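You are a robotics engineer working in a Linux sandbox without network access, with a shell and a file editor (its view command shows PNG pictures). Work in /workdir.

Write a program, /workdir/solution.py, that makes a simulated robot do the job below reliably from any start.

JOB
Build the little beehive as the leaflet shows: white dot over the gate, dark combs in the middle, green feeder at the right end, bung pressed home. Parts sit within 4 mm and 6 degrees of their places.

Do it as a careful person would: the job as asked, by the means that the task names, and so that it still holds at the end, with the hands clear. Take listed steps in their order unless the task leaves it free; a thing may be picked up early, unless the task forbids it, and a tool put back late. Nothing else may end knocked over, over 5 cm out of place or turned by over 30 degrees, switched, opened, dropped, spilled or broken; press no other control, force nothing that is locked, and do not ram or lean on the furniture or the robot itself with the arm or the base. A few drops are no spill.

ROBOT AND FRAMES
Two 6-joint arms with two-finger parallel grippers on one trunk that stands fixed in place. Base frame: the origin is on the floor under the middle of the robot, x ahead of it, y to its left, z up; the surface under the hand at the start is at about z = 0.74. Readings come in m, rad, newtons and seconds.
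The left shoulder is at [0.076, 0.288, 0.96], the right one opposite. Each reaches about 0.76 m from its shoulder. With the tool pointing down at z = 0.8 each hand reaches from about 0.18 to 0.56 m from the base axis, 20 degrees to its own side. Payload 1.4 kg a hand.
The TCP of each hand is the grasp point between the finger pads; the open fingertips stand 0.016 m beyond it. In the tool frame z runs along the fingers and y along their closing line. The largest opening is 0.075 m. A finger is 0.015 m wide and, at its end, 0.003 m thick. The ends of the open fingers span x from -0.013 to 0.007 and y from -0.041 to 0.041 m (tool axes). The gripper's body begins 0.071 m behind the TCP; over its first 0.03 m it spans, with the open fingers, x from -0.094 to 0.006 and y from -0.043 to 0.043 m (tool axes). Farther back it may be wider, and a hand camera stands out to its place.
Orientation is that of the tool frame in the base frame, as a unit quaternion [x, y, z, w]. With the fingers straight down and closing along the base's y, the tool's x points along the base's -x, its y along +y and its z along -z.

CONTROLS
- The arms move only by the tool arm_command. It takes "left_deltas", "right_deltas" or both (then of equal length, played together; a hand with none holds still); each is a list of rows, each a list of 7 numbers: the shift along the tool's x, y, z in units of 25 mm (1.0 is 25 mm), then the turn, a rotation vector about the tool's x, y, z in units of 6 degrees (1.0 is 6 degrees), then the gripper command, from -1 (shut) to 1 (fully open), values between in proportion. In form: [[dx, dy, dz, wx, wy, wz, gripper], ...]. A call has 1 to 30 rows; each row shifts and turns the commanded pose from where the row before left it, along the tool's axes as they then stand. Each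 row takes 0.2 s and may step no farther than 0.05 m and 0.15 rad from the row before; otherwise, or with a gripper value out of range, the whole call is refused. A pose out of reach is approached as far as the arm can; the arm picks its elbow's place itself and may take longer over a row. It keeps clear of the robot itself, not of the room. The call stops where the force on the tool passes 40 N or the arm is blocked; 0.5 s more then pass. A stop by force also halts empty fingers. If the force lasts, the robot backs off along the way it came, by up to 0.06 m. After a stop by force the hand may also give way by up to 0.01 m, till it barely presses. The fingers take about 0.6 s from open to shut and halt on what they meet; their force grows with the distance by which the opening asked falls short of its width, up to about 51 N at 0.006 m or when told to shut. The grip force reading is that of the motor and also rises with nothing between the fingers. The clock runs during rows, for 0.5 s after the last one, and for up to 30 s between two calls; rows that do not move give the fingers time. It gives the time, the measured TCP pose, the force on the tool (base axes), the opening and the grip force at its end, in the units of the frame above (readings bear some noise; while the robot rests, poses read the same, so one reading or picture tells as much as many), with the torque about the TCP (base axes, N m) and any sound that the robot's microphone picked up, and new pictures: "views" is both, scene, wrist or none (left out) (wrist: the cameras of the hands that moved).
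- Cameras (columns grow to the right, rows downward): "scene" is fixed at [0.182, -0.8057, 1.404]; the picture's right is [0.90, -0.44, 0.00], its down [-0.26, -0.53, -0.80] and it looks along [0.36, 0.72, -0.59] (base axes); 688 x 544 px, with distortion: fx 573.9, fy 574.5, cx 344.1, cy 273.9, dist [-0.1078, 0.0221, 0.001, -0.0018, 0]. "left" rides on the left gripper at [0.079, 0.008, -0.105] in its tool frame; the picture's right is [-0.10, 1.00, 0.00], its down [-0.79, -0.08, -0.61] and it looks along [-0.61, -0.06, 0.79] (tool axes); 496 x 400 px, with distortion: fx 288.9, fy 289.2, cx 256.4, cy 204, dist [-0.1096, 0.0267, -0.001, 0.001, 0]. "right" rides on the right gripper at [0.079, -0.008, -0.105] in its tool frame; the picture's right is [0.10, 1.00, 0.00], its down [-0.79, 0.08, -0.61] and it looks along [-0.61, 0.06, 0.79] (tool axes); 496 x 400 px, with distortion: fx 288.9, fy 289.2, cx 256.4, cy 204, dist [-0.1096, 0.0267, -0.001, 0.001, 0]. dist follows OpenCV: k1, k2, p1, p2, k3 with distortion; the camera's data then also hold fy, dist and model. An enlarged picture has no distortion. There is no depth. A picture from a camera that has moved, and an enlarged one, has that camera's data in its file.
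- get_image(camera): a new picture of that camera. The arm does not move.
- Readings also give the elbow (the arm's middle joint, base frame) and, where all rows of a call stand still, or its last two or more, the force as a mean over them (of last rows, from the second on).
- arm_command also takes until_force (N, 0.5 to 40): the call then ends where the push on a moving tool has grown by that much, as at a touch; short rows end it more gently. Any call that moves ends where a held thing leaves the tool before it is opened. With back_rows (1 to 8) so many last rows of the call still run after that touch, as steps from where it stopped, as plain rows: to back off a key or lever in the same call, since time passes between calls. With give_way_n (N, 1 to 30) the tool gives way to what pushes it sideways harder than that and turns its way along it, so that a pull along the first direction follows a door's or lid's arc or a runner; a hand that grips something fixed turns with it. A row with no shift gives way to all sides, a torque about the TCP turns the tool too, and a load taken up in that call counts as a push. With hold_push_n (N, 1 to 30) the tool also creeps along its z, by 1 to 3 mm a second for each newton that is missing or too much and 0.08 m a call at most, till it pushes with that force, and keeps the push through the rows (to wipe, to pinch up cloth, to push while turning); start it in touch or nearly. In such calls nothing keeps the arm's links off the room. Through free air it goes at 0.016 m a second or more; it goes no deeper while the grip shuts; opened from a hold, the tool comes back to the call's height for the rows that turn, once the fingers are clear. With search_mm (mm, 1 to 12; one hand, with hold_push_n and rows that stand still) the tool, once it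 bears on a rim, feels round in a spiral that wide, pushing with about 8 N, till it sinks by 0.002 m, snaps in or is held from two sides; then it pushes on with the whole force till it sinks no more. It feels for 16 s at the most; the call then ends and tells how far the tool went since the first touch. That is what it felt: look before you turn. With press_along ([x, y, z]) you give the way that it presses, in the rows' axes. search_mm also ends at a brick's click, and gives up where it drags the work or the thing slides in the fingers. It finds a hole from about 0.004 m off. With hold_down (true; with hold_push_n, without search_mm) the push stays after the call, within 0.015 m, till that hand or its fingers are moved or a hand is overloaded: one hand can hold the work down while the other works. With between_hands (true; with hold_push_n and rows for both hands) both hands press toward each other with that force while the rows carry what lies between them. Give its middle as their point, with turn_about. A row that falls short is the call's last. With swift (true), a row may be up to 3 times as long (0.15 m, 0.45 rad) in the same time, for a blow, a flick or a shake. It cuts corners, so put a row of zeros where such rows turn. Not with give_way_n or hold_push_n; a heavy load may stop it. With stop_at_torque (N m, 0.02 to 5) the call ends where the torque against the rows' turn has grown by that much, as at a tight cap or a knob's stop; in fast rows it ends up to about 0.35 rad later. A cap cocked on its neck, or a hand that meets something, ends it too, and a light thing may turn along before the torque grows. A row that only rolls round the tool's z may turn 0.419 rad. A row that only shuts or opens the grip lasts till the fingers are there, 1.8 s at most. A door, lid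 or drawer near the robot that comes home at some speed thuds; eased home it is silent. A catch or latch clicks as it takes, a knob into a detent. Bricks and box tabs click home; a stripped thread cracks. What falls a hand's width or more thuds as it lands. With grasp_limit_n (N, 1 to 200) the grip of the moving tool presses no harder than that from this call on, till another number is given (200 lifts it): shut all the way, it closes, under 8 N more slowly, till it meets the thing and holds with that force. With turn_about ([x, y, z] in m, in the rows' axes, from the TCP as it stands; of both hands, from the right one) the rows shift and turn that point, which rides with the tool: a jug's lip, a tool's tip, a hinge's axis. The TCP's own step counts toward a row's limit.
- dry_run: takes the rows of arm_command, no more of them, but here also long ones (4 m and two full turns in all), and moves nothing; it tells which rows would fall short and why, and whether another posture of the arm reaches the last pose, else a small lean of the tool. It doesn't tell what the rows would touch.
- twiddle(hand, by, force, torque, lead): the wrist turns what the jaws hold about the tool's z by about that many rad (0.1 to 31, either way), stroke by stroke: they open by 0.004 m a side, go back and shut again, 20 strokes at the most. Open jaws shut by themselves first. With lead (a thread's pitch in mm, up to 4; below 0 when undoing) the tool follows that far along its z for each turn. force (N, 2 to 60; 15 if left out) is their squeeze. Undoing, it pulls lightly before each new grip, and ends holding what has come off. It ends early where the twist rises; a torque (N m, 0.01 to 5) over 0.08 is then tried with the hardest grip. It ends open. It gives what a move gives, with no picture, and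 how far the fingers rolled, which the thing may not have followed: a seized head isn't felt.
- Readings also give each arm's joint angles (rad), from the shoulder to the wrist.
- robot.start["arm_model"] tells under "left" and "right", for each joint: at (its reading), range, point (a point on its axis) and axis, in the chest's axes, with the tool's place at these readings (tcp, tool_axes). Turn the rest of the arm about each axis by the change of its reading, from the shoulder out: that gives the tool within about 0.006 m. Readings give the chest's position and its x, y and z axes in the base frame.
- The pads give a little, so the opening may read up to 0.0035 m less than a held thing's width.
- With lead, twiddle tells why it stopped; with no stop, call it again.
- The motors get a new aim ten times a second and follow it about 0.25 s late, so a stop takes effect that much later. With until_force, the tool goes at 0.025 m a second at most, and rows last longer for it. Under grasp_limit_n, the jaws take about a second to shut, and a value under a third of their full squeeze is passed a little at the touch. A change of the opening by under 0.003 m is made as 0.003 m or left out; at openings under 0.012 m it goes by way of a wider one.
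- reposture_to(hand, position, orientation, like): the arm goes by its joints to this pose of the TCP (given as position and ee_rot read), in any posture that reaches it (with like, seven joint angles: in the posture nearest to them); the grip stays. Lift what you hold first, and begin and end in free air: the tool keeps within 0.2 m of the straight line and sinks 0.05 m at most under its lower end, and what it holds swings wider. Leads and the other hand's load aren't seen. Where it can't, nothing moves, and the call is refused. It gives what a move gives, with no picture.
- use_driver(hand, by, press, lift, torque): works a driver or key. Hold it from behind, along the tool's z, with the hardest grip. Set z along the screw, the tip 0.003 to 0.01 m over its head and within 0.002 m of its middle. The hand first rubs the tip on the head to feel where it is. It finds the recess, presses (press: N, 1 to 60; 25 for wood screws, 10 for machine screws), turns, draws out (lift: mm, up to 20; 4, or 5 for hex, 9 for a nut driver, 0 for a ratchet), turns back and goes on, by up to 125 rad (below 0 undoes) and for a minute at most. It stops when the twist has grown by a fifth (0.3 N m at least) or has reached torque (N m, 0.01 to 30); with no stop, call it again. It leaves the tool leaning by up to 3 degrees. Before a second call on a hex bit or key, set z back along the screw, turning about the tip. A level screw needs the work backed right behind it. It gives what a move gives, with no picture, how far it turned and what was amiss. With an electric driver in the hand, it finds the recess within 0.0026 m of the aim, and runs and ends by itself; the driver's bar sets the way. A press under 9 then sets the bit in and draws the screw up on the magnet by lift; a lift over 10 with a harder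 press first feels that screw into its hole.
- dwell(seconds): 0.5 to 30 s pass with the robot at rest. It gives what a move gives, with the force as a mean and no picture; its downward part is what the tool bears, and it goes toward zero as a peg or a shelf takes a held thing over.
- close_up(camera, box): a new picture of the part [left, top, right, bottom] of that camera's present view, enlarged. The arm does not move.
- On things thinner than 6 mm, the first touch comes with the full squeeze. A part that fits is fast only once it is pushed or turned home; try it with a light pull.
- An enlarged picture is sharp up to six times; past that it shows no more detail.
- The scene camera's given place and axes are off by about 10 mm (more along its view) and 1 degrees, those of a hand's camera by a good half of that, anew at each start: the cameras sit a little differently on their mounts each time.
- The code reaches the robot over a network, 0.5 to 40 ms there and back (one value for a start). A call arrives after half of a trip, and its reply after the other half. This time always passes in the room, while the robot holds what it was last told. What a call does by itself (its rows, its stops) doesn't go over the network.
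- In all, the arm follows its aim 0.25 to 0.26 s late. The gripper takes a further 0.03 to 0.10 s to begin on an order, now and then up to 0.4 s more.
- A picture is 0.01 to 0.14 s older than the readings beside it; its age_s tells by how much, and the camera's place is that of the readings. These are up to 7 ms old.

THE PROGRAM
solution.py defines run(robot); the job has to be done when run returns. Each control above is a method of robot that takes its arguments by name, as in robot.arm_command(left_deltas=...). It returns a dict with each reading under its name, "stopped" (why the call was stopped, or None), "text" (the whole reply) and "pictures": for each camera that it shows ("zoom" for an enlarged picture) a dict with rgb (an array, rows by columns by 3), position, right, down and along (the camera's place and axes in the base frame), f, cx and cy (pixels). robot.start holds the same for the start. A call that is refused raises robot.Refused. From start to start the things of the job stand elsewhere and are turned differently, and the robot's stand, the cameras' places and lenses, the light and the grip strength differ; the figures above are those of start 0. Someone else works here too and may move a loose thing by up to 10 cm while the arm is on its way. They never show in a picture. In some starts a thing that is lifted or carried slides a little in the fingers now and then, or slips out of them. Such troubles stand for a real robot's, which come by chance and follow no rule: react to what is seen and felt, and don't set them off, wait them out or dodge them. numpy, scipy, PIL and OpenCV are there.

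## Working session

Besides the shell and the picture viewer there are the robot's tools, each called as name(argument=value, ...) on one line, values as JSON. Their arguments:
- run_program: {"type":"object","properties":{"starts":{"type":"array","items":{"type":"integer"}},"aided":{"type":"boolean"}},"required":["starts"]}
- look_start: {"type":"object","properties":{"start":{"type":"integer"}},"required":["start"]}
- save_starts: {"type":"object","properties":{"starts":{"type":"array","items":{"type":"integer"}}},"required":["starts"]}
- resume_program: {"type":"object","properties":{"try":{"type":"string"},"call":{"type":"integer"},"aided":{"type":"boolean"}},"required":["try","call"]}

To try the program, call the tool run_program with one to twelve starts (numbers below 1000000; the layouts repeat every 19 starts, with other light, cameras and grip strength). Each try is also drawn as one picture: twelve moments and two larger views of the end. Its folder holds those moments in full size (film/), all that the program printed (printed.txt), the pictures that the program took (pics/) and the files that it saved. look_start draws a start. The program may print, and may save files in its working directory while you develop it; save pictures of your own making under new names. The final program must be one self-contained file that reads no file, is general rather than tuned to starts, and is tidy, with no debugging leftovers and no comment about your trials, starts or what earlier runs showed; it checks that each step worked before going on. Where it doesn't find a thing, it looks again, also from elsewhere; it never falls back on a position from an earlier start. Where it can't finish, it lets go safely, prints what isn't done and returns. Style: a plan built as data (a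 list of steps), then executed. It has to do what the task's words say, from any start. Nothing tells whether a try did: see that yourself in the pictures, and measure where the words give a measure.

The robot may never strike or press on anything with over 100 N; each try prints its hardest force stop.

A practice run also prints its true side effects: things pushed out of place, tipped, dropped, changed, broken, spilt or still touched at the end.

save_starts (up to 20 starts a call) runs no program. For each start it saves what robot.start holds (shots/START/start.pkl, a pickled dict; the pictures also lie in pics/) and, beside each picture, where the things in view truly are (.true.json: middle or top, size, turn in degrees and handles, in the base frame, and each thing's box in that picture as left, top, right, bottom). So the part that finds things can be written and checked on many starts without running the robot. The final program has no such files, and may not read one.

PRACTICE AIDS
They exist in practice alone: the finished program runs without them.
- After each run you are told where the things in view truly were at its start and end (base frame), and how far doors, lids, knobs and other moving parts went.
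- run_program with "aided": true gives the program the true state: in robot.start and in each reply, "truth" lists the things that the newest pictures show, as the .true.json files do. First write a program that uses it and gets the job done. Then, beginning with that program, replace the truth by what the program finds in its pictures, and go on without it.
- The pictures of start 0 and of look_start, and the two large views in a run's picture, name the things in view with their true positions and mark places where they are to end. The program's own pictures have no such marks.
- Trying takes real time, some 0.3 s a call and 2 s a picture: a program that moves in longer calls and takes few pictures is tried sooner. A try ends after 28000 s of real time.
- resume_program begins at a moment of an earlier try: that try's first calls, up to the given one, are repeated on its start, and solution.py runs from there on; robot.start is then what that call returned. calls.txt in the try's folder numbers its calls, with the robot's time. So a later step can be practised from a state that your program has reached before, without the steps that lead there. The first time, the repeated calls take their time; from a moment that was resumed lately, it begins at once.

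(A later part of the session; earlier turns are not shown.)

```bash
cd /workdir/dev; cat s4_arm.py s5_find.py
```

```text
from s3_see import *  #dev
import itertools

# ---------------------------------------------------------------- arms

OPEN = 0.075
CHOICES = np.array(list(itertools.product((0.0, 1.0), repeat=6)))
STIFFNESS = np.array([80.0, 80, 80, 10, 10, 10])
FLEX = 0.16  # how far the links give under a load, as a share of what the motors give
MASSES = ((1.4, 2), (1.2, 3), (0.4, 4), (0.9, 6))  # of each link, and how many joints bear it
LANDING = np.array([0.0010, 0.0025, 0.0025, 0.0022, 0.002, 0.002])


class Mishap(Exception):
    """Something did not go as expected; the step is looked at anew."""


class Astray(Mishap):
    def __init__(self, part):
        super().__init__(f"the {part.name} is not where it was")
        self.part = part


def read_pose(reading, side):
    return pose(reading[side + "_position"], Rotation.from_quat(reading[side + "_ee_rot"]).as_matrix())


def camera_pose(picture):
    axes = np.c_[picture["right"], picture["down"], picture["along"]]
    return pose(picture["position"], Rotation.from_matrix(axes).as_matrix())


def miss_of(T, goal):
    """The shift and turn, in the room's axes, that would take a pose to the goal."""
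    return np.r_[goal[:3, 3] - T[:3, 3], rotvec(goal[:3, :3] @ T[:3, :3].T)]


class Servo:
    """Learns by how much the aims of an arm's joints must lead them, and where the commanded pose really is.

    State: per joint a bias, a dry friction, a friction that grows with the torque and a passing error;
    then the shift and turn of the commanded pose, and the weight in the hand.
    """
    PASSING, OFFSET, LOAD = slice(18, 24), slice(24, 30), 30

    def __init__(self, side, q):
        self.side = side
        self.x = np.r_[0, 2, -3, 0, 0, 0, 5, 6, 12, 8, 10.5, 11, 0, 140, 40, 60, 80, 0, np.zeros(13)] / 1000
        self.P = np.diag(np.r_[1.5, [4] * 5, 1.5, 3, 3, 3, 2, 2, 0, [35] * 4, 0, np.zeros(13)] ** 2) / 1e6
        self.restart(q)

    def forget(self, where, sigma):
        self.x[where] = self.P[where] = self.P[:, where] = 0.0
        self.P[where, where] = np.diag(np.square(sigma)) if np.ndim(sigma) else sigma ** 2

    def restart(self, q):
        """The commanded pose is the measured one."""
        self.forget(self.OFFSET, [0.0015] * 3 + [0.004] * 3)
        self.command, self.sense = fk(self.side, q), np.zeros(6)
        self.pivot = pose(self.command[:3, 3])

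    def bear(self, weight):
        self.forget(self.LOAD, 0.25 * weight)
        self.x[self.LOAD] = weight

    def offset(self):
        return self.pivot @ nudge(self.x[self.OFFSET]) @ inv(self.pivot)

    def aim(self):
        return ik(self.side, self.offset() @ self.command)[0]

    def rows(self, aim):
        """The steps of the commanded pose that lead to this aim."""
        goal = inv(self.offset()) @ fk(self.side, aim)
        length, angle = gap(self.command, goal)
        parts = int(max(length / 0.048, angle / 0.145)) + 1
        stops, self.command = [blend(self.command, goal, k / parts) for k in range(parts + 1)], goal
        return [twist(a, b) for a, b in zip(stops, stops[1:])]

    def terms(self, q, lever):
        """The lead per unit of each state; `lever` is the lead per newton in the hand."""
        T, points, axes = chain(self.side, q)
        middles = [*(points[1:4] + points[2:5]) / 2, apply(T, (-0.044, 0, -0.1))]
        torque = sum(9.81 * mass * np.cross(axes, middle - points)[:, 2] * (np.arange(6) < joints)
                     for middle, (mass, joints) in zip(middles, MASSES))
        strain = np.abs(torque / STIFFNESS + self.x[self.LOAD] * lever)
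        return np.c_[np.eye(6), np.diag(self.sense), np.diag(self.sense * strain), np.eye(6), np.zeros((6, 6)), lever]

    def pass_by(self, change):
        keep = np.ones(len(self.x))
        keep[self.PASSING] = np.exp(-np.abs(change) / 0.15 - np.linalg.norm(change) / 1.0)
        self.x, self.P = self.x * keep, self.P * keep * keep[:, None] + np.diag((1 - keep ** 2) * 0.003 ** 2)

    def learn(self, aim, q, lever, moved):
        H = self.terms(q, lever)
        surprise, J = (aim - q - H @ self.x)[moved], jacobian(self.side, aim)
        back = np.linalg.solve(J.T @ J + 1e-5 * np.eye(6), J.T)
        H[:, self.OFFSET] = -back @ adjoint(inv(pose(fk(self.side, aim)[:3, 3])) @ self.pivot)
        H, loose = H[moved], 0.0007 * back[moved, :3]
        S = H @ self.P @ H.T + loose @ loose.T + 0.0022 ** 2 * np.eye(len(H))
        S += np.diag(np.maximum(surprise ** 2 / 4 - np.diag(S), 0))
        K = np.linalg.solve(S, H @ self.P).T
        self.x, self.P = self.x + K @ surprise, self.P - K @ S @ K.T


class Arm(Body):
    """A hand at its true pose; it learns how far its readings are off."""

    def __init__(self, side, robot, belief, on_reply):
        mount = inv(read_pose(robot.start, side)) @ camera_pose(robot.start["pictures"][side])
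        super().__init__(side, palm_shape(mount))
        self.side, self.robot, self.belief, self.on_reply = side, robot, belief, on_reply
        self.error = np.zeros(18)  # joint offsets; shift and tilt of the shoulder; a passing error of the hand
        self.camera = Body(side + " camera", None, mount, self)
        self.fingers = [Body("finger", finger_shape(sign), None, self) for sign in (-1, 1)]
        self.limbs = [Body("limb", link_shape(*size)) for size in LIMBS]
        self.q, self.held = joints_of(side, robot.start[side + "_joint angles"]), None
        self.servo, self.flex = Servo(side, self.q), np.zeros(6)
        usual = ik(side, pose(shoulder(side) + [0.35, 0, -0.1], tool_axes(0)))[0]
        mix = np.eye(18)
        mix[6:9, :6] = -jacobian(side, usual)[:3]
        sigma = np.r_[0.008, 0.012, 0.012, 0.055, 0.035, 0.05, [0.004] * 3, [0.007] * 3, [0.001] * 3, [0.003] * 3]
        belief.reset(self, mix @ np.diag(sigma ** 2) @ mix.T)
        belief.reset(self.camera, spread(4.5, 0.45))
        self.read(robot.start)
        self.opening = self.gap

    def base(self):
        at = pose(shoulder(self.side))
        return at @ nudge(self.error[6:12]) @ inv(at)

    def pose_at(self, q):
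        return self.base() @ fk(self.side, q + self.error[:6] + self.flex) @ nudge(self.error[12:])

    def joints_for(self, T):
        return ik(self.side, inv(self.base()) @ T @ inv(nudge(self.error[12:])), self.error[:6] + self.flex)

    def joints_at(self, q):
        """Points on the joints from the shoulder to the wrist."""
        return apply(self.base(), chain(self.side, q + self.error[:6])[1][..., 1:5, :])

    def link(self):
        turn = np.kron(np.eye(2), self.local[:3, :3].T)
        return np.hstack([turn @ jacobian(self.side, self.q + self.error[:6]),
                          adjoint(inv(self.local) @ pose(shoulder(self.side))), np.eye(6)])

    def correct(self, change, found):
        self.error = self.error + change
        if found is not None:
            self.error[12:] = 0
            self.error[12:] = twist(self.pose_at(self.q), found)
        self.local = self.pose_at(self.q)

    def read(self, reading):
        side, before = self.side, self.q
        q = joints_of(side, reading[side + "_joint angles"])
        weight = np.array([7.0, 7, 7, 1, 1, 1])
        J, miss = jacobian(side, q) * weight[:, None], miss_of(fk(side, q), read_pose(reading, side)) * weight
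        self.q = q + np.linalg.solve(J.T @ J + np.eye(6), J.T @ miss)
        self.gap = reading[side + "_finger_gap"]
        moved = np.linalg.norm(self.q - before)
        if moved > 0.002:
            self.servo.pass_by(self.q - before)
            keep = math.exp(-moved / 0.6)
            self.error[12:] *= keep
            self.unsettle((1 - keep ** 2) * spread(1.0, 0.2) + spread(0.2, 0.04), keep)
        self.flex = -FLEX * self.effort(self.q, self.servo.x[Servo.LOAD] * UP)
        self.local = self.pose_at(self.q)
        for finger, sign in zip(self.fingers, (-1, 1)):
            finger.local = pose((0, sign * self.gap / 2, 0))
        points, across = self.joints_at(self.q), rz(self.q[0])[:, 1]
        for limb, a, b in zip(self.limbs, points, points[1:]):
            limb.local = pose(a, np.c_[np.cross(across, unit(b - a)), across, unit(b - a)])

    def effort(self, q, force):
        """How far the aim must lead each joint to put a force on what the hand holds."""
        T, points, axes = chain(self.side, q + self.error[:6])
        middle = T[:3, 3] if self.held is None else apply(T @ self.held.local, self.held.shape.centre)
        return np.cross(axes, middle - points) @ force / STIFFNESS

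    def bodies(self):
        return [self] + self.fingers + self.limbs

    def unsettle(self, cov, keep=1.0):
        """Adds to the doubt about where the hand is just now."""
        full = np.zeros((18, 18))
        full[12:, 12:] = cov
        self.belief.fade(self, np.r_[np.ones(12), np.full(6, keep)], full)

    def send(self, aims):
        """Plays joint aims as rows."""
        fingers = np.clip(2 * self.opening / OPEN - 1, -1, 1)
        rows = [[*(d[:3] / 0.025), *(d[3:] / math.radians(6)), fingers] for aim in aims for d in self.servo.rows(aim)]
        for first in range(0, len(rows), 30):
            reply = self.reply = self.robot.arm_command(**{self.side + "_deltas": np.array(rows[first:first + 30]).tolist()})
            self.on_reply(reply)
            if reply["stopped"]:
                self.servo.restart(self.q)
                raise Mishap(reply["stopped"])

    def led(self, q, push=0.0):
        """The aim that brings the joints to these readings, and then presses down with so many newtons."""
        lever = self.effort(q, UP)
        return np.clip(q + self.servo.terms(q, lever) @ self.servo.x - push * lever, LOW + 0.012, HIGH - 0.012)

    def learn(self, aim, moved):
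        self.servo.learn(aim, self.q, self.effort(self.q, UP), moved)

    def follow(self, path, learn=True):
        """Goes through joint readings, one a row, aiming ahead of each joint by its friction."""
        start, last, aims = self.q, self.q, []
        for q in path:
            self.servo.sense = np.clip(self.servo.sense + (q - last) / 0.002, -1, 1)
            aims.append(self.led(q))
            last = q
        self.send(aims + aims[-1:])
        if learn:
            self.learn(aims[-1], (np.abs(self.servo.sense) > 0.9) & (np.abs(path - start).max(0) > 0.004))

    def glide(self, goal, step=0.012, learn=True):
        """Goes straight to a pose."""
        length, angle = gap(self.T, goal)
        n = int(max(length, angle / 3) / step) + 2
        q, margin = self.joints_for(np.array([blend(self.T, goal, (k + 1) / n) for k in range(n)]))
        if margin.min() < -0.06:
            raise Mishap("out of reach")
        self.follow(q, learn)

    def motions(self, offset):
        """How each joint moves a pose that rides on the hand."""
        J = jacobian(self.side, self.q + self.error[:6])
        J[:3] += np.cross(J[3:].T, self.T[:3, :3] @ offset[:3, 3]).T
        return J

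    def settle(self, goal, within, offset=np.eye(4), tries=8, hover=0.0):
        """Brings a pose that rides on the hand to the goal, moving no more joints than is worth it.

        With `hover` it stays that far above, on the arc along which the shoulder alone will dip it to the goal.
        """
        within = np.r_[np.array(within[:3]) / 1000, np.radians(within[3:])]
        axes = np.kron(np.eye(2), rz(-yaw_of(goal)) if goal[2, 2] > 0.9 else rz(-self.q[0] + self.q[5])) / within[:, None]
        stuck, extra = np.zeros(6), np.zeros(6)
        for left in range(tries, -1, -1):
            J, before, shear = self.motions(offset), self.q, np.eye(6)
            if hover:
                shear[:, 2] = np.where(np.arange(6) == 2, 1.0, -J[:, 1] / J[2, 1])
            miss = axes @ (shear @ miss_of(self.T @ offset, goal) + np.r_[hover * UP, 0, 0, 0])
            if np.abs(miss).max() < 1 or not left:
                return np.abs(miss).max()
            A = (axes @ shear @ J) * CHOICES[:, None]
            steps = np.linalg.solve(A.transpose(0, 2, 1) @ A + 400 * np.eye(6), (miss @ A)[..., None])
            cost = ((miss - (A @ steps)[..., 0]) ** 2).sum(1) + ((A * LANDING) ** 2).sum((1, 2)) + 0.02 * CHOICES.sum(1)
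            step = np.clip(steps[1 + cost[1:].argmin(), :, 0], -0.1, 0.1)
            sense = np.sign(np.round(step, 6))
            extra = np.where(stuck * sense > 0, 1.5 * extra + 1.3 * LANDING, 0.0)
            self.servo.sense = np.zeros(6)
            rest = self.led(before + step)
            self.servo.sense = sense
            aim = self.led(before + step) + extra * sense
            self.send([(aim + self.servo.aim()) / 2, aim, aim, aim, rest])
            stuck = sense * ((self.q - before) * sense < 0.3 * np.abs(step))
            self.learn(aim, (sense != 0) & (stuck == 0))
            self.servo.sense = np.zeros(6)

    def ease_to(self, aim, step=0.025, back=False):
        last = self.servo.aim()
        way = list(np.linspace(last, aim, int(np.abs(aim - last).max() / step) + 3)[1:]) + [aim]
        self.send(way + (way[::-1] + [last] if back else []))

    def dip(self, q, offset, depth):
        """Lowers a pose that rides on the hand by the shoulder alone; friction holds the other joints."""
        self.servo.sense = np.eye(6)[1]
        self.ease_to(self.led(q - depth / self.motions(offset)[2, 1] * self.servo.sense), 0.015)

    def press(self, force, q):
        """Presses down on what the hand bears on at these joint readings."""
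        self.servo.sense = np.clip(-force * self.effort(q, UP) / 0.004, -1, 1)
        self.ease_to(self.led(q, force * (1 + FLEX)))

    def push(self, force, q):
        """Presses like that for a moment only."""
        self.servo.sense = np.clip(-force * self.effort(q, UP) / 0.004, -1, 1)
        aim = self.led(q, force * (1 + FLEX))
        self.ease_to(aim, max(0.04, np.abs(aim - self.servo.aim()).max() / 9), back=True)

    def relax(self, q, weight=0.0):
        """Rests at these joint readings."""
        self.servo.sense = np.zeros(6)
        self.servo.bear(weight)
        self.ease_to(self.led(q), 0.04)

    def grip(self, opening):
        self.opening = opening
        self.send([self.servo.aim()] * 3)
from s4_arm import *  #dev

# ---------------------------------------------------------------- searching pictures by colour

# Lit and shaded looks of each material beside the table: log(red/green), log(blue/green), log(green), and their spreads.
LOOKS = np.array([
    (TABLE, 0, 0, -0.03, 0.05, 0.06, 0.25), (TABLE, -0.03, 0.02, -0.5, 0.06, 0.07, 0.25),
    (PINE, -0.03, -0.07, 0.46, 0.06, 0.07, 0.14), (PINE, 0.04, -0.2, 0, 0.06, 0.07, 0.3),
    (CORK, 0.08, -0.22, -0.2, 0.08, 0.08, 0.4), (BLUE, -0.6, 0.5, -0.05, 0.13, 0.13, 0.6),
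    (YELLOW, -0.06, -0.43, 0.5, 0.07, 0.1, 0.2), (YELLOW, 0.03, -0.65, 0.05, 0.08, 0.12, 0.35),
    (RED, 1.05, 0.05, -1, 0.25, 0.15, 0.5), (GREEN, -0.79, -0.25, 0.29, 0.15, 0.12, 0.3),
    (GREEN, -0.6, -0.3, -0.7, 0.2, 0.15, 0.7), (DARK, 0.22, -0.03, -0.66, 0.08, 0.08, 0.25),
    (DARK, 0.26, -0.18, -1.5, 0.15, 0.15, 0.45), (TEAK, 0.28, -0.2, -0.3, 0.09, 0.07, 0.35),
    (WHITE, -0.14, 0.19, 0.5, 0.07, 0.08, 0.28), (WAX, 0.12, -0.56, -0.6, 0.1, 0.15, 0.55),
    (ANY, -0.32, 0.19, -0.2, 0.06, 0.05, 0.5)])
MIDDLE, REACH = np.array([0.64, 0.05]), np.array([0.4, 0.66])  # the area in which things may stand


def pixels(lo, hi, step):
    return np.stack(np.meshgrid(np.arange(lo[0], hi[0], step), np.arange(lo[1], hi[1], step)), -1)


def on_table(eye, rays):
    return eye + rays * ((TABLE_Z - eye[2]) / np.minimum(rays[:, 2:], -0.02))


class Colours:
    """Which material each pixel of a view shows, and where the known things leave that unexplained."""
    STEP = 2

    def __init__(self, view, clutter):
        self.view, self.eye = view, view.camera.T[:3, 3]
        uv = pixels((0, 0), view.size, self.STEP)
        self.size, self.uv = uv.shape[:2], uv.reshape(-1, 2)
        rays, colour = view.rays(self.uv), view.soft[::self.STEP, ::self.STEP].reshape(-1, 3)
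        hidden = cast(self.eye, rays, clutter)[0].reshape(self.size).astype(np.float32)
        self.hidden = cv2.erode(hidden, np.ones((5, 5))).ravel()
        xy = on_table(self.eye, rays)[:, :2]
        bare = (np.abs(xy - MIDDLE) < REACH - 0.1).all(1) & np.isinf(self.hidden) & (suits(tones(colour), TABLE) > 0.6)
        c = np.log(colour + 12) - np.log((np.median(colour[bare], 0) if bare.sum() > 300 else [138, 120, 97]) + np.array(12))
        c = np.c_[c[:, 0] - c[:, 1], c[:, 2] - c[:, 1], c[:, 1]]
        like = np.zeros((BAR + 1, len(c)), np.float32)
        for stuff, *look in LOOKS:
            like[int(stuff)] = np.maximum(like[int(stuff)], np.exp(-0.5 * (((c - look[:3]) / look[3:]) ** 2).sum(1)))
        self.like = like / (like.max(0) + 0.02)
        self.like[BAR] = self.like[[PINE, GREEN, DARK]].max(0)
        self.like[ANY] = 0.4
        top = cv2.erode((self.like[TABLE] > 0.8).reshape(self.size).astype(np.uint8), np.ones((4, 4))).ravel() > 0
        top &= (np.abs(xy - MIDDLE) < REACH + 0.08).all(1)
        self.rim = ConvexHull(np.r_[xy[top], MIDDLE + 0.05 * np.eye(3, 2)]).equations

    def explain(self, known):
        """Counts what the known bodies cover as explained, but for where their colours are wrong."""
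        self.eye = self.view.camera.T[:3, 3]
        t, stuff, _, _ = cast(self.eye, self.view.rays(self.uv), known)
        self.near = np.minimum(t + 0.01, self.hidden)
        self.gain = self.like - np.maximum(self.like[stuff, np.arange(len(t))], 0.4)
        self.gain[ANY], self.gain[TABLE] = 0.0, 0.6 * np.where(np.isinf(t), self.gain[TABLE], 0.0)

    def lookup(self, P):
        """The pixels of points (..., 3), and whether they are in sight."""
        uv, z = self.view.project(P)
        cell = np.clip(np.rint(uv / self.STEP).astype(int), 0, np.array(self.size[::-1]) - 1)
        index = cell[..., 1] * self.size[1] + cell[..., 0]
        return index, self.view.inside(uv, 0) & (z > 0.02) & (np.linalg.norm(P - self.eye, axis=-1) < self.near[index])

    def rate(self, P, stuff):
        """For points (..., n, 3): how much better their materials suit the picture than what is known."""
        index, seen = self.lookup(P)
        return self.gain[stuff, index] * seen

    def template(self, group, T):
        """Points that the view would show of a body with its riders at a pose, and of the table round them.

        Gives the points, their materials and the area that each stands for.
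        """
        group[0].T = T
        corners = np.vstack([apply(body.T, body.shape.corners) for body in group])
        axes = np.linalg.svd([corners.mean(0) - self.eye])[2]
        Q = (corners - self.eye) @ axes.T
        lo, hi = (Q[:, 1:] / Q[:, :1]).min(0), (Q[:, 1:] / Q[:, :1]).max(0)
        step = math.sqrt(np.prod(hi - lo)) / 22
        grid = pixels(lo - 3 * step, hi + 3 * step, step)
        rays = unit(np.insert(grid.reshape(-1, 2), 0, 1.0, axis=1) @ axes) * np.sign(Q[0, 0])
        t, stuff, _, who = cast(self.eye, rays, group)
        near = cv2.dilate((who >= 0).reshape(grid.shape[:2]).astype(np.uint8), np.ones((5, 5))).ravel() > 0
        P = np.where((who >= 0)[:, None], self.eye + np.minimum(t, 9)[:, None] * rays, on_table(self.eye, rays))
        return P[near], np.where(who >= 0, stuff, TABLE)[near], (step * Q[:, 0].mean()) ** 2

    def score(self, group):
        """The mean gain over what is in sight of a body and its riders, and the share that is in sight."""
        P, stuff, _ = self.template(group, group[0].T)
        seen = self.lookup(P[stuff > TABLE])[1]
        return self.rate(P, stuff).sum() / max(seen.sum(), 1), seen.sum() / max(len(seen), 1)

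    def candidates(self, group, rest, turns, centre, reach, count=3):
        """The likeliest poses, with their gains, of a body that stands as `rest` does within reach of a point."""
        step = max(0.008, group[0].shape.radius / 9)
        grid = np.pad(pixels(centre - reach, centre + reach, step).reshape(-1, 2), ((0, 0), (0, 1)))
        uv, z = self.view.project(grid + TABLE_Z * UP)
        beyond = (grid[:, :2] @ self.rim[:, :2].T + self.rim[:, 2]).max(1)
        grid = grid[self.view.inside(uv, 0) & (z > 0.05) & (beyond < 5 * step)]
        if not len(grid):
            return []

        def gains(at, yaw, shifts, most):
            P, stuff, area = self.template(group, flat(*at, yaw) @ rest)
            few = np.random.default_rng(0).permutation(len(P))[:most]
            return area * len(P) * self.rate(P[few] + shifts[:, None], stuff[few]).mean(1)

        yaws = np.arange(0, 2 * math.pi / turns - 0.01, math.radians(20))
        rough, tiles = np.zeros((len(yaws), len(grid))), (grid - grid.min(0)) // (0.28, 0.45, 1) @ (1, 10, 0)
        for tile in tiles == np.unique(tiles)[:, None]:
            middle = grid[tile].mean(0)
            rough[:, tile] = [gains(middle, yaw, grid[tile] - middle, 170) for yaw in yaws]
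        found, near = [], np.pad(pixels((-2, -2), (2.1, 2.1), 0.5).reshape(-1, 2), ((0, 0), (0, 1))) * step
        for _ in range(count):
            k, peak = np.unravel_index(rough.argmax(), rough.shape)
            if rough[k, peak] <= 0:
                break
            rough[:, np.linalg.norm(grid - grid[peak], axis=1) < 4 * step] = 0
            turned = yaws[k] + np.radians([-16, -8, 0, 8, 16])
            fine = np.array([gains(grid[peak], yaw, near, 600) for yaw in turned])
            k, best = np.unravel_index(fine.argmax(), fine.shape)
            found.append((fine.max(), flat(*(grid[peak] + near[best]), turned[k]) @ rest))
        return sorted(found, key=lambda option: -option[0])
```

```bash
cd /workdir/dev; cat s6_plan.py
```

```text
from s5_find import *  #dev

# ---------------------------------------------------------------- the parts, and how to hold them

LEANS = (12, 25, 35, 45, 54, 62, 70)
ROUND = range(0, 360, 20)
LIFT, SLIDE = False, True
TIP = (3, 0, 12)


def hand_spheres(opening):
    """Centres and radii of spheres that cover a hand."""
    body = [(-44, 0, -120, 33), (-44, 0, -165, 36), (-44, 0, -225, 42), (10, 0, -114, 10), (35, 0, -114, 10), (60, 0, -114, 11)]
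    body += [(x, y, z, 8) for x, z in ((85.5, -106.5), (88.5, -123.5), (78.5, -116.5), (95.5, -113.5)) for y in (-12, 12)]
    body += [(x, y, -78, 17) for x in (-82, -44, -7) for y in (-29, 0, 29)]
    finger = [(-55, 13, -50, 9), (0, 13, -50, 9), (-38, 8, -30, 6.5), (2, 8, -30, 6.5)]
    tip = [(-22, 3.3, -12, 3.3), (5, 3.3, -12, 3.3), (-13, 2.5, 0, 2.5), (5, 2.5, 0, 2.5), (-3.5, 1.5, 14, 1.5), (5.4, 1.5, 14, 1.5)]
    rows = np.array(body + [(x, s * (y + 500 * opening), z, r) for x, y, z, r in finger + tip for s in (-1, 1)]) / 1000
    return rows[:, :3], rows[:, 3]


CENTRES, RADII = hand_spheres(0)
FINGERS = CENTRES[:, 2] > -0.06
RADII, COUNTS = RADII + np.where(FINGERS, -0.003, 0.002), np.where(FINGERS, 2.0, 1.0)


def distances(P, bodies, far=0.07):
    """How far points are from the nearest body, up to `far`."""
    flat_P = P.reshape(-1, 3)
    d = np.full(len(flat_P), far)
    low = np.nonzero(flat_P[:, 2] < max([apply(b.T, b.shape.corners)[:, 2].max() for b in bodies] + [-9]) + far)[0]
    x, y, z = flat_P[low].T.copy()
    for body in bodies:
        box = apply(body.T, body.shape.corners)
        (x0, y0, z0), (x1, y1, z1) = box.min(0) - far, box.max(0) + far
        near = low[(x > x0) & (x < x1) & (y > y0) & (y < y1) & (z > z0) & (z < z1)]
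        for chunk in np.array_split(near, len(near) // 20000 + 1) if len(near) else ():
            d[chunk] = np.minimum(d[chunk], body.shape.depth(apply(inv(body.T), flat_P[chunk])))
    return d.reshape(P.shape[:-1])


def carried(T, P):
    """Points (..., n, 3) that ride on poses (..., 4, 4)."""
    return P @ np.swapaxes(T[..., :3, :3], -1, -2) + T[..., None, :3, 3]


def raised(T, height):
    T = T.copy()
    T[..., 2, 3] += height
    return T


def crowding(clear):
    """The cost of passing this close to something."""
    return np.where(clear < 0, np.inf, 2.5 * np.maximum(1 - clear / 0.014, 0) ** 2)


class Kind:
    """A sort of part: its shape, how many ways round it looks the same, its weight, and its grasps.

    Each spot is (point, headings, width, opening, cost, whether the part may only be slid), in mm and degrees;
    `pad` is the point between the fingers that goes there.
    """

    def __init__(self, shape, turns=1, weight=0.0, rise=0.03, spots=(), pad=(0, 0, 0), passable=False, skews=()):
        self.shape, self.turns, self.weight, self.rise, self.skews = shape, turns, weight, rise, skews
        self.round = turns > 2
        size = shape.hi - shape.lo
        grid = [np.linspace(a, b, int(n / 0.022) + 2) for a, b, n in zip(shape.lo, shape.hi, size)]
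        P = np.stack(np.meshgrid(*grid), -1).reshape(-1, 3)
        self.skin = P[((P == shape.lo) | (P == shape.hi)).any(1)]
        rows = [(pose(np.array(point) / 1000, tool_axes(*np.radians([heading, lean]))) @ pose(np.array(pad) / -1000),
                 width / 1000, opening / 1000, cost + (lean / 48) ** 2, slide)
                for point, headings, width, opening, cost, slide in spots for heading in headings for lean in LEANS]
        if rows:
            G, width, opening, cost, slide = (np.array(column) for column in zip(*rows))
            spheres = np.array([hand_spheres(each)[0] for each in opening])
            P = carried(G, spheres)
            own = np.min([distances(P + UP * h, [Body("", shape, np.eye(4))]) for h in (0, 0.02, 0.045)], 0) - RADII
            cost = cost + crowding(own[:, ~FINGERS].min(1))
            ok = np.isfinite(cost)
            self.G, self.width, self.opening, self.cost, self.slide, self.spheres, P = (
                each[ok] for each in (G, width, opening, cost, slide, spheres, P))
            apart = np.array([(np.linalg.norm(p[:, None] - P[:, None], axis=3) - RADII - RADII[:, None]).min((1, 2))
                              for p in P]) if passable else None
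            self.clash = None if apart is None else crowding(0.5 * (apart - 0.016))

    def unlike(self, G):
        """How far each grasp is from this one."""
        return ((self.G - G) ** 2).sum((1, 2)) / 0.05 + ((self.G - G)[:, :3, 3] ** 2).sum(1) / 0.02 ** 2

    def nearest(self, G):
        return self.unlike(G).argmin()

    def copies(self, T):
        """The poses in which the part looks the same."""
        return np.array([T @ flat(0, 0, 0, 2 * math.pi * k / self.turns) for k in range(self.turns)])


def frame_kind(shape):
    spots = [((0, y, 99), (h,), 18, 31, (y / 36) ** 2, LIFT)
             for h in (90, -90) for y in np.sign(h) * np.array([-42, -28, -14, 0, 20])]
    return Kind(shape, 2, 0.8, 0.11, spots, passable=True)


def make_kinds():
    posts = [((x, -68, 36), (0, 90, 180, 270), 20, 42, 0, LIFT) for x in (-34, 34)]
    rails = [((x, 96.6, 36), (0, 180), 11, 34, 1, SLIDE) for x in (-70, 0, 70)]
    rails += [((x, y, 36), (90, 270), 11, 34, 1, SLIDE) for x in (-124.8, 124.8) for y in (-15, 50)]
    walls = [((x, y, 100), (0, 180), 14, 40, (x / 40) ** 2, LIFT) for x in (-68, -34, 0, 34, 68) for y in (-66, 66)]
    walls += [((x, y, 98), (90, 270), 14, 40, 3 + abs(y) / 20, LIFT) for x in (-111, 111) for y in (-30, 0, 30)]
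    handle = [((x, 0, 85), (0, 180), 20, 46, (x / 30) ** 2, LIFT) for x in (-32, -16, 0, 16, 32)]
    handle += [((x, 0, 93), (0, 180), 20, 46, 0, SLIDE) for x in (-24, 0, 24)]
    return {
        "floor": Kind(floor_shape(), 1, 3.5, 0.025, posts + rails),
        "gate": Kind(gate_shape(), 2, 0.2, 0.035, [((x, 0, 36), (0, 180), 8, 32, abs(x) / 8, LIFT) for x in (-12, 0, 12)]),
        "box": Kind(box_shape(), 1, 3.6, 0.05, walls),
        "comb": frame_kind(frame_shape(DARK, 9)),
        "foundation": frame_kind(frame_shape(PINE, 1)),
        "feeder": frame_kind(feeder_shape()),
        "crown board": Kind(crown_shape(), 2, 1.3, 0.03, [((0, 0, 15), ROUND, 52, 75, 0, LIFT)], TIP),
        "bung": Kind(bung_shape(), len(ROUND), 0.2, 0.04, [((0, 0, 22), ROUND, 38, 64, 0, LIFT)], TIP),
        "roof": Kind(roof_shape(), 2, 3.5, 0.075, handle, passable=True, skews=(15, 28, 40, 50)),
        "frame": Kind(any_frame_shape(), 2),
        "rack": Kind(rack_shape(), 2), "gate block": Kind(holder_shape(), 2), "leaflet": Kind(leaflet_shape())}


class Part(Body):
    def __init__(self, name, kind, T):
        super().__init__(name, kind.shape, T)
        self.kind, self.snapped, self.pushes, self.haunts = kind, False, 0, []
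        self.sureness = 0.0 if name in ("floor", "box") else np.inf  # that it is not the other way round


# ---------------------------------------------------------------- planning

HANDS = tuple(SIDE)
REGRASP, HANDOVER = 9.0, 6.0


def spacing(T, shape, bodies):
    """The least gap, seen from above, between a shape's outline at poses (..., 4, 4) and the bodies' outlines."""
    mine = carried(T, shape.corners)[..., :2]
    least = np.full(T.shape[:-2], 1.0)
    for body in bodies:
        theirs = apply(body.T, body.shape.corners)[:, :2]
        axes = np.concatenate([np.broadcast_to(body.T[:2, :3], T[..., :2, :3].shape), T[..., :2, :3]], -1)
        axes = axes / np.maximum(np.linalg.norm(axes, axis=-2, keepdims=True), 0.3)
        a, b = mine @ axes, theirs @ axes
        apart = np.maximum(a.min(-2) - b.max(-2), b.min(-2) - a.max(-2))
        least = np.minimum(least, np.where(np.linalg.norm(axes, axis=-2) > 0.9, apart, -1).max(-1))
    return least


def level_poses(x, y, z, yaw):
    x, y, z, yaw = np.broadcast_arrays(x, y, z, yaw)
    T = np.tile(np.eye(4), x.shape + (1, 1))
    T[..., 0, 0], T[..., 0, 1], T[..., 1, 0], T[..., 1, 1] = np.cos(yaw), -np.sin(yaw), np.sin(yaw), np.cos(yaw)
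    T[..., :3, 3] = np.stack([x, y, z], -1)
    return T


class Planner:
    """Chooses grasps, resting places on the way and the hive's site, from what the arms can reach."""

    def __init__(self, arms, room, parts):
        self.arms, self.room, self.parts, self.rng = arms, room, parts, np.random.default_rng(0)
        self.table, self.shunned = None, {}

    def map_table(self):
        self.table = ConvexHull(np.vstack([apply(part.T, part.shape.corners)[:, :2] for part in self.parts])).equations

    def others(self, part):
        """The parts that stay behind when this one is taken."""
        return [other for other in self.parts if part not in other.line() and not isinstance(other.line()[-1], Arm)]

    def on_table(self, T, shape):
        """Whether the shape keeps to the area that the things stood on at first, which is surely table."""
        P = carried(T, shape.corners)[..., :2]
        return (P @ self.table[:, :2].T + self.table[:, 2]).max((-1, -2)) < 0.02

    def holding(self, kind, stations, bodies, rise, itself=(), spheres=None):
        """The cost [station, hand, grasp] of holding a part at each station, and of lifting it straight up."""
        T = (stations[:, None] if stations.ndim == 3 else stations) @ kind.G
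        cost, above = np.empty((len(T), 2, len(kind.G))), raised(T, np.where(kind.slide, 0.03, max(rise, 0.04)))
        for h, hand in enumerate(HANDS):
            margin = self.arms[hand].joints_for(T)[1]
            ok = margin > 0.07
            margin[ok] = np.minimum(margin[ok], self.arms[hand].joints_for(above[ok])[1] + 0.02)
            cost[:, h] = np.where(margin > 0.07, 3 * np.maximum(1 - margin / 0.3, 0) ** 2, np.inf)
        s, g = np.nonzero(np.isfinite(cost).any(1))
        P = carried(T[s, g], kind.spheres[g] if spheres is None else spheres)
        d = np.minimum(distances(P, bodies), distances(P + 0.035 * UP, bodies))
        d = np.minimum(d, distances(P, itself) + np.where(FINGERS, -0.002, 0.008))
        cost[s, :, g] += crowding(((d - RADII) * COUNTS).min(1))[:, None]
        return cost + kind.cost / 2

    def slidable(self, start, stations, shape, bodies):
        """Whether a part can be slid straight from its pose to each station."""
        t = np.linspace(0.15, 0.85, 6)[:, None]
        turn = wrap(np.arctan2(stations[:, 1, 0], stations[:, 0, 0]) - yaw_of(start))
        p = start[:3, 3] + t[..., None] * (stations[:, :3, 3] - start[:3, 3])
        way = level_poses(p[..., 0], p[..., 1], TABLE_Z, yaw_of(start) + t * turn)
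        return (spacing(way, shape, bodies) > min(0.004, spacing(start, shape, bodies))).all(0)

    def picking(self, part, starts):
        """The cost [hand, grasp] of taking a part, and the turn by which the closing fingers are to set it straight."""
        kind, others = part.kind, self.others(part)
        cost = self.holding(kind, starts, others + self.room, kind.rise).min(0)
        skew = np.zeros(cost.shape)
        for angle in np.radians([s * a for a in kind.skews for s in (-1, 1)]):
            turned = np.array([[start @ pose(p) @ flat(0, 0, 0, angle) @ pose(-p) for p in kind.G[:, :3, 3]] for start in starts])
            wide = self.holding(kind, turned, others + self.room, kind.rise, [part], hand_spheres(OPEN)[0])
            room = spacing(turned, kind.shape, others)[:, None]
            wide = (wide + np.where(room > -0.012, 200 * np.maximum(0.008 - room, 0), np.inf)).min(0) + 2 + 6 * abs(angle)
            cost, skew = np.minimum(cost, wide), np.where(wide < cost, angle, skew)
        return cost + self.shunned.get(part, 0.0), skew

    def shun(self, part, hand, g):
        """Makes a grasp that failed, and those much like it, less attractive."""
        alike = np.exp(-part.kind.unlike(part.kind.G[g]))
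        self.shunned[part] = self.shunned.get(part, 0.0) + 2.5 * np.outer(np.array(HANDS) == hand, alike)

    def table_stations(self, part, count):
        """Free places on the table near a part, upright."""
        n = 6000
        x, y = (part.T[:2, 3] + self.rng.normal(size=(n, 2)) * self.rng.uniform(0.02, 0.16, (n, 1))).T
        T = level_poses(x, y, TABLE_Z, self.rng.uniform(0, 2 * math.pi, n))
        return T[self.on_table(T, part.shape) & (spacing(T, part.shape, self.others(part)) > 0.02)][:count]

    def air_stations(self, part):
        """Places between the two arms where a part may change hands."""
        T = level_poses(*np.meshgrid((0.35, 0.4, 0.45), (-0.06, 0, 0.06), (0.87, 0.92, 0.96), np.radians(range(0, 360, 20))))
        T = T.reshape(-1, 4, 4)
        return T[distances(carried(T, part.kind.skin), self.others(part) + self.room).min(1) > 0.04]

    def ways(self, part, starts, far):
        """All ways of coming to hold a part: rounds of (cost [hand, grasp], the moves that lead to each)."""
        kind, others = part.kind, self.others(part)
        if isinstance(part.parent, Arm):
            cost = np.full((2, len(kind.G)), np.inf)
            cost[HANDS.index(part.parent.side), kind.nearest(inv(part.local))] = 0.0
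            rounds = [(cost, lambda h, g: [])]
        else:
            cost, skew = self.picking(part, starts)
            rounds = [(cost, lambda h, g: [("take", HANDS[h], g, skew[h, g])])]
        if not far:
            return rounds
        table = self.table_stations(part, 260)
        at_table = self.holding(kind, table, others + self.room, kind.rise)
        stuck = np.where(kind.slide & ~self.slidable(part.T, table, kind.shape, others)[:, None], np.inf, 0)[:, None]
        moved = 8 * np.linalg.norm(table[:, :2, 3] - part.T[:2, 3], axis=1)

        def regrasp(cost, moves, extra):
            down = (cost + at_table + extra).reshape(len(table), -1)
            up = (down.min(1) + moved + REGRASP)[:, None, None] + at_table

            def trace(h, g):
                s = up[:, h, g].argmin()
                return moves(*np.unravel_index(down[s].argmin(), cost.shape)) + [("put", table[s]), ("take", HANDS[h], g, 0)]
            return up.min(0), trace

        def handover(cost, moves):
            across = (cost + at_air)[:, ::-1, :, None] + kind.clash + at_air[:, :, None, :] + HANDOVER

            def trace(h, g):
                s, first = np.unravel_index(across[:, h, :, g].argmin(), across[:, h, :, g].shape)
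                return moves(1 - h, first) + [("pass", air[s], HANDS[h], g)]
            return across.min((0, 2)), trace

        if len(table):
            rounds.append(regrasp(*rounds[0], stuck))
            rounds.append(regrasp(*rounds[1], 0.0))
        if kind.clash is not None:
            air = self.air_stations(part)
            at_air = self.holding(kind, air, others + self.room, 0.0) + np.where(kind.slide, np.inf, 0)
            rounds += [handover(*each) for each in rounds] if len(air) else []
        return rounds

    def route(self, part, goal, afresh=False):
        """The cheapest list of moves that brings a part to its goal, or None; `afresh` asks for another grasp."""
        kind, others = part.kind, self.others(part)
        goals = kind.copies(goal)
        placing = self.holding(kind, goals, others + self.room, kind.rise, spheres=hand_spheres(kind.width.max())[0])
        placing += np.where(kind.slide & (goal[2, 3] > TABLE_Z + 0.005), np.inf, 0)
        stuck = np.where(kind.slide & ~self.slidable(part.T, goals, kind.shape, others)[:, None], np.inf, 0)[:, None]
        for far in (False, True):
            rounds = self.ways(part, part.T[None], far)
            total = np.array([cost + placing + (stuck if k == 0 else 0) for k, (cost, _) in enumerate(rounds)])
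            total[0] += 30 * afresh
            if total.min() < (np.inf if far else REGRASP):
                k, s, h, g = np.unravel_index(total.argmin(), total.shape)
                self.last = total.min()  #dev
                return rounds[k][1](h, g) + [("put", goals[s])]
        return None

    def site(self, jobs):
        """Where to build: the pose of the floor from which all (part, place on the floor) are easiest to do."""
        floor = jobs[0][0]
        x, y, yaw = self.rng.uniform((0.42, -0.15, -math.pi), (0.76, 0.3, math.pi), (200000, 3)).T
        sites = level_poses(x, y, TABLE_Z, yaw)
        sites = sites[self.on_table(sites, floor.shape)]
        sites = np.concatenate([floor.T[None], sites[spacing(sites, floor.shape, self.others(floor)) > 0.008][:2500]])
        ways = [[cost for cost, _ in self.ways(part, part.kind.copies(part.T), not part.kind.round)] for part, _ in jobs]
        for count in (60, 1):
            sites = sites[np.argsort(self.toil(sites, jobs, ways, count == 1))[:count]]
        return sites[0]

    def toil(self, sites, jobs, ways, hindered):
        """The cost of building at each site; `hindered` counts in how the hive there hinders taking the parts."""
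        floor = jobs[0][0]
        built, waiting = [], self.others(floor)
        total = 3 * np.maximum(1 - spacing(sites, floor.shape, waiting) / 0.03, 0) ** 2
        for (part, place), (direct, *roundabout) in zip(jobs, ways):
            kind, waiting = part.kind, [other for other in waiting if other is not part]
            roundabout = np.minimum(np.min(roundabout + [direct + 30], 0), 60.0)
            if part is floor:
                stuck = kind.slide & ~self.slidable(part.T, sites, kind.shape, waiting)[:, None]
                direct = direct + np.where(stuck, np.inf, 0)[:, None]
            elif hindered:
                P = carried(np.linalg.inv(sites)[:, None] @ part.T @ kind.G, kind.spheres)
                free, direct = direct.min(), direct + crowding(((distances(P, built) - RADII) * COUNTS).min(-1))[:, None]
                roundabout = roundabout + np.minimum(direct.min((1, 2), keepdims=True), 99) - min(free, 99)
            inside = crowding((distances(carried(place @ kind.G, kind.spheres), built) - RADII)[:, ~FINGERS].min(1))
            placing = self.holding(kind, sites @ place, waiting + self.room, kind.rise) + inside
            placing += np.where(kind.slide & (part is not floor), np.inf, 0)
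            stays = (sites == part.T).all((1, 2))
            total += np.where(stays, 0.0, np.minimum((np.minimum(direct, roundabout) + placing).min((1, 2)), 200))
            built.append(Body("", part.shape, place))
            self.detail = (self.detail if len(built) > 1 else []) + [total.copy()]  #dev
        self.best, self.detail = total.min(), np.diff(np.array(self.detail)[:, total.argmin()], prepend=0)  #dev
        return total

    def figure(self, arm, q):
        """Centres and radii of spheres that cover an arm at joint readings (..., 6)."""
        centres, radii = hand_spheres(arm.gap if arm.held else max(arm.gap, arm.opening))
        elbow, wrist = np.moveaxis(arm.joints_at(q)[..., 1:3, :], -2, 0)
        forearm = np.stack([elbow + t * (wrist - elbow) for t in (0, 0.25, 0.5, 0.75, 1)], -2)
        return np.concatenate([carried(arm.pose_at(q), centres), forearm], -2), np.r_[radii, np.full(5, 0.055)]

    def clearance(self, arm):
        """How far a hand, with what it holds, is from the things on the table."""
        P, radii = self.figure(arm, arm.q)
        if arm.held:
            P, radii = np.r_[P, apply(arm.held.T, arm.held.kind.skin)], np.r_[radii, np.zeros(len(arm.held.kind.skin))]
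        return (distances(P, self.others(arm.held) + self.room[:1]) - radii).min()

    def refuge(self, arm):
        """The nearest place on the table where the hand can put down what it holds."""
        part = arm.held
        table = self.table_stations(part, 260)
        cost = self.holding(part.kind, table, self.others(part) + self.room, 0.0)
        cost = cost[:, HANDS.index(arm.side), part.kind.nearest(inv(part.local))]
        if not np.isfinite(cost).any():
            raise Mishap(f"no room for the {part.name}")
        return table[(cost + 8 * np.linalg.norm(table[:, :2, 3] - part.T[:2, 3], axis=1)).argmin()]

    def parking(self, arm, eye):
        """Joint readings at which an arm is out of the way, and hides little of the table from the scene camera."""
        side = SIDE[arm.side]
        T = np.array([pose(shoulder(arm.side) + [r * math.cos(a), r * math.sin(a), z], tool_axes(a + roll, lean))
                      for a in side * np.radians([15, 35, 55, 75, 95]) for r in (0.22, 0.28) for z in (0.0, 0.05)
                      for lean in (0.1, 0.4) for roll in (-1.2, 0, 1.2)])
        q, margin = arm.joints_for(T)
        P, radii = self.figure(arm, q)
        rays = unit(np.pad(pixels((0.3, -0.45), (0.9, 0.6), 0.04).reshape(-1, 2), ((0, 0), (0, 1))) + TABLE_Z * UP - eye)
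        aside = ((P - eye) ** 2).sum(-1)[..., None] - ((P - eye) @ rays.T) ** 2
        hidden = (aside < (radii[:, None] + 0.01) ** 2).any(1).mean(1)
        clear = (distances(P, self.room) - radii).min(1)
        return q[(hidden + 0.012 * np.abs(q[:, [0, 5]]).sum(1) + (margin < 0.15) + (clear < 0.02)).argmin()]

    def path(self, arm, goal, slide=False):
        """Joint readings, one a row, that lead to the goal's clear of everything, keeping a held part level."""
        held, start = arm.held, arm.q
        bodies = self.others(held) + self.room + self.arms[OTHER[arm.side]].bodies()
        other = self.arms[OTHER[arm.side]].held
        bodies += [] if other in (None, held) else [other]
        ends = arm.pose_at(np.array([start, goal]))
        ups = held.local[:3, 2] if held else None
        t = np.linspace(0, 4, 33)
        hats = np.maximum(1 - np.abs(t[:, None] - np.arange(5)), 0)

        def trace(knots):
            """Knots (..., 3, 6) hold the progress, a shift, a turn and a lean, on top of the straight way in joints."""
            u = hats[:, 1:4] @ knots[..., :1] + hats[:, 4:]
            bump = hats[:, 1:4] @ knots[..., 1:]
            T = arm.pose_at(start + u * (goal - start))
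            if held:
                want = unit((1 - u) * (ends[0, :3, :3] @ ups) + u * (ends[1, :3, :3] @ ups))
                turn = Rotation.from_rotvec(np.cross(T[..., :3, :3] @ ups, want).reshape(-1, 3))
                T[..., :3, :3] = turn.as_matrix().reshape(T[..., :3, :3].shape) @ T[..., :3, :3]
            else:
                T[..., :3, :3] = T[..., :3, :3] @ Rotation.from_rotvec(bump.reshape(-1, 5)[:, 4:] * [0, 1, 0]).as_matrix().reshape(T[..., :3, :3].shape)
            T[..., :3, :3] = level_poses(0, 0, 0, bump[..., 3])[..., :3, :3] @ T[..., :3, :3]
            T[..., :3, 3] += bump[..., :3]
            if slide:
                T[..., 2, 3] = ends[0, 2, 3] + u[..., 0] * (ends[1, 2, 3] - ends[0, 2, 3])
            q, margin = arm.joints_for(T)
            P, radii = self.figure(arm, q)
            clear = (distances(P, bodies) - radii).min(-1)
            if held:
                skin = carried(T @ held.local, held.kind.skin)
                clear = np.minimum(clear, distances(skin, [b for b in bodies if not (slide and b is self.room[0])]).min(-1))
            steps = np.linalg.norm(np.diff(T[..., :3, 3], axis=-2), axis=-1) + 0.12 * np.abs(np.diff(q, axis=-2)).max(-1)
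            gone = np.pad(np.cumsum(steps, -1), [(0, 0)] * (steps.ndim - 1) + [(1, 0)])
            slope = 0.0 if slide else 0.2
            need = np.minimum(clear[..., :1] + slope * gone, clear[..., -1:] + slope * (gone[..., -1:] - gone))
            need = np.minimum(need - 0.003, 0.003 if slide else 0.016)
            reach = np.minimum(0.05, np.minimum(margin[..., :1], margin[..., -1:]) - 0.01)
            wrong = np.maximum(need - clear, 0) + 0.2 * np.maximum(reach - margin, 0) + np.maximum(steps.max(-1) - 0.09, 0)[..., None]
            near = (np.maximum(1 - clear[..., 1:] / 0.035, 0) ** 2 * steps).sum(-1)
            return gone[..., -1] + 4 * near + 60 * wrong.sum(-1), wrong.max(-1), q, gone, clear

        best = np.zeros((3, 6))
        best[:, 0] = (0.25, 0.5, 0.75)
        cost, wrong, q, gone, clear = trace(best)
        sigma = np.array([0.15, 0.05, 0.05, 0.05, 0.2, 0.2]) * (0.4 if slide else 1.0)
        for attempt in range(14):
            if wrong <= 0 and (cost < 1.35 * gone[-1] or attempt >= 4):
                break
            scale = self.rng.uniform(0.1, 1.0 if attempt % 4 < 2 else 0.4, (40, 1, 1))
            knots = best + sigma * scale * (self.rng.normal(size=(40, 3, 6)) + self.rng.normal(size=(40, 1, 6)))
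            if attempt == 0:
                knots[:20, :, 0] = (0.02, 0.5, 0.98)
                knots[:20, :, 3] = np.linspace(0.02, 0.17, 20)[:, None]
                knots[:20:2, :, [1, 2, 4, 5]] = 0
            knots[..., 0] = np.clip(knots[..., 0], 0, 1)
            tried = trace(knots)
            k = tried[0].argmin()
            if tried[0][k] < cost:
                best, (cost, wrong, q, gone, clear) = knots[k], (each[k] for each in tried)
        if wrong > 0.004:
            raise Mishap("no free way")
        pace = np.minimum(np.clip(0.9 * clear, 0.014, 0.045), 0.012 + 0.35 * np.minimum(gone, gone[-1] - gone))
        rows = np.r_[0, np.cumsum(np.diff(gone) / pace[1:] + 1e-9)]
        at = np.linspace(0, rows[-1], int(rows[-1]) + 3)[1:]
        return np.stack([np.interp(at, rows, each) for each in q.T], -1)
```

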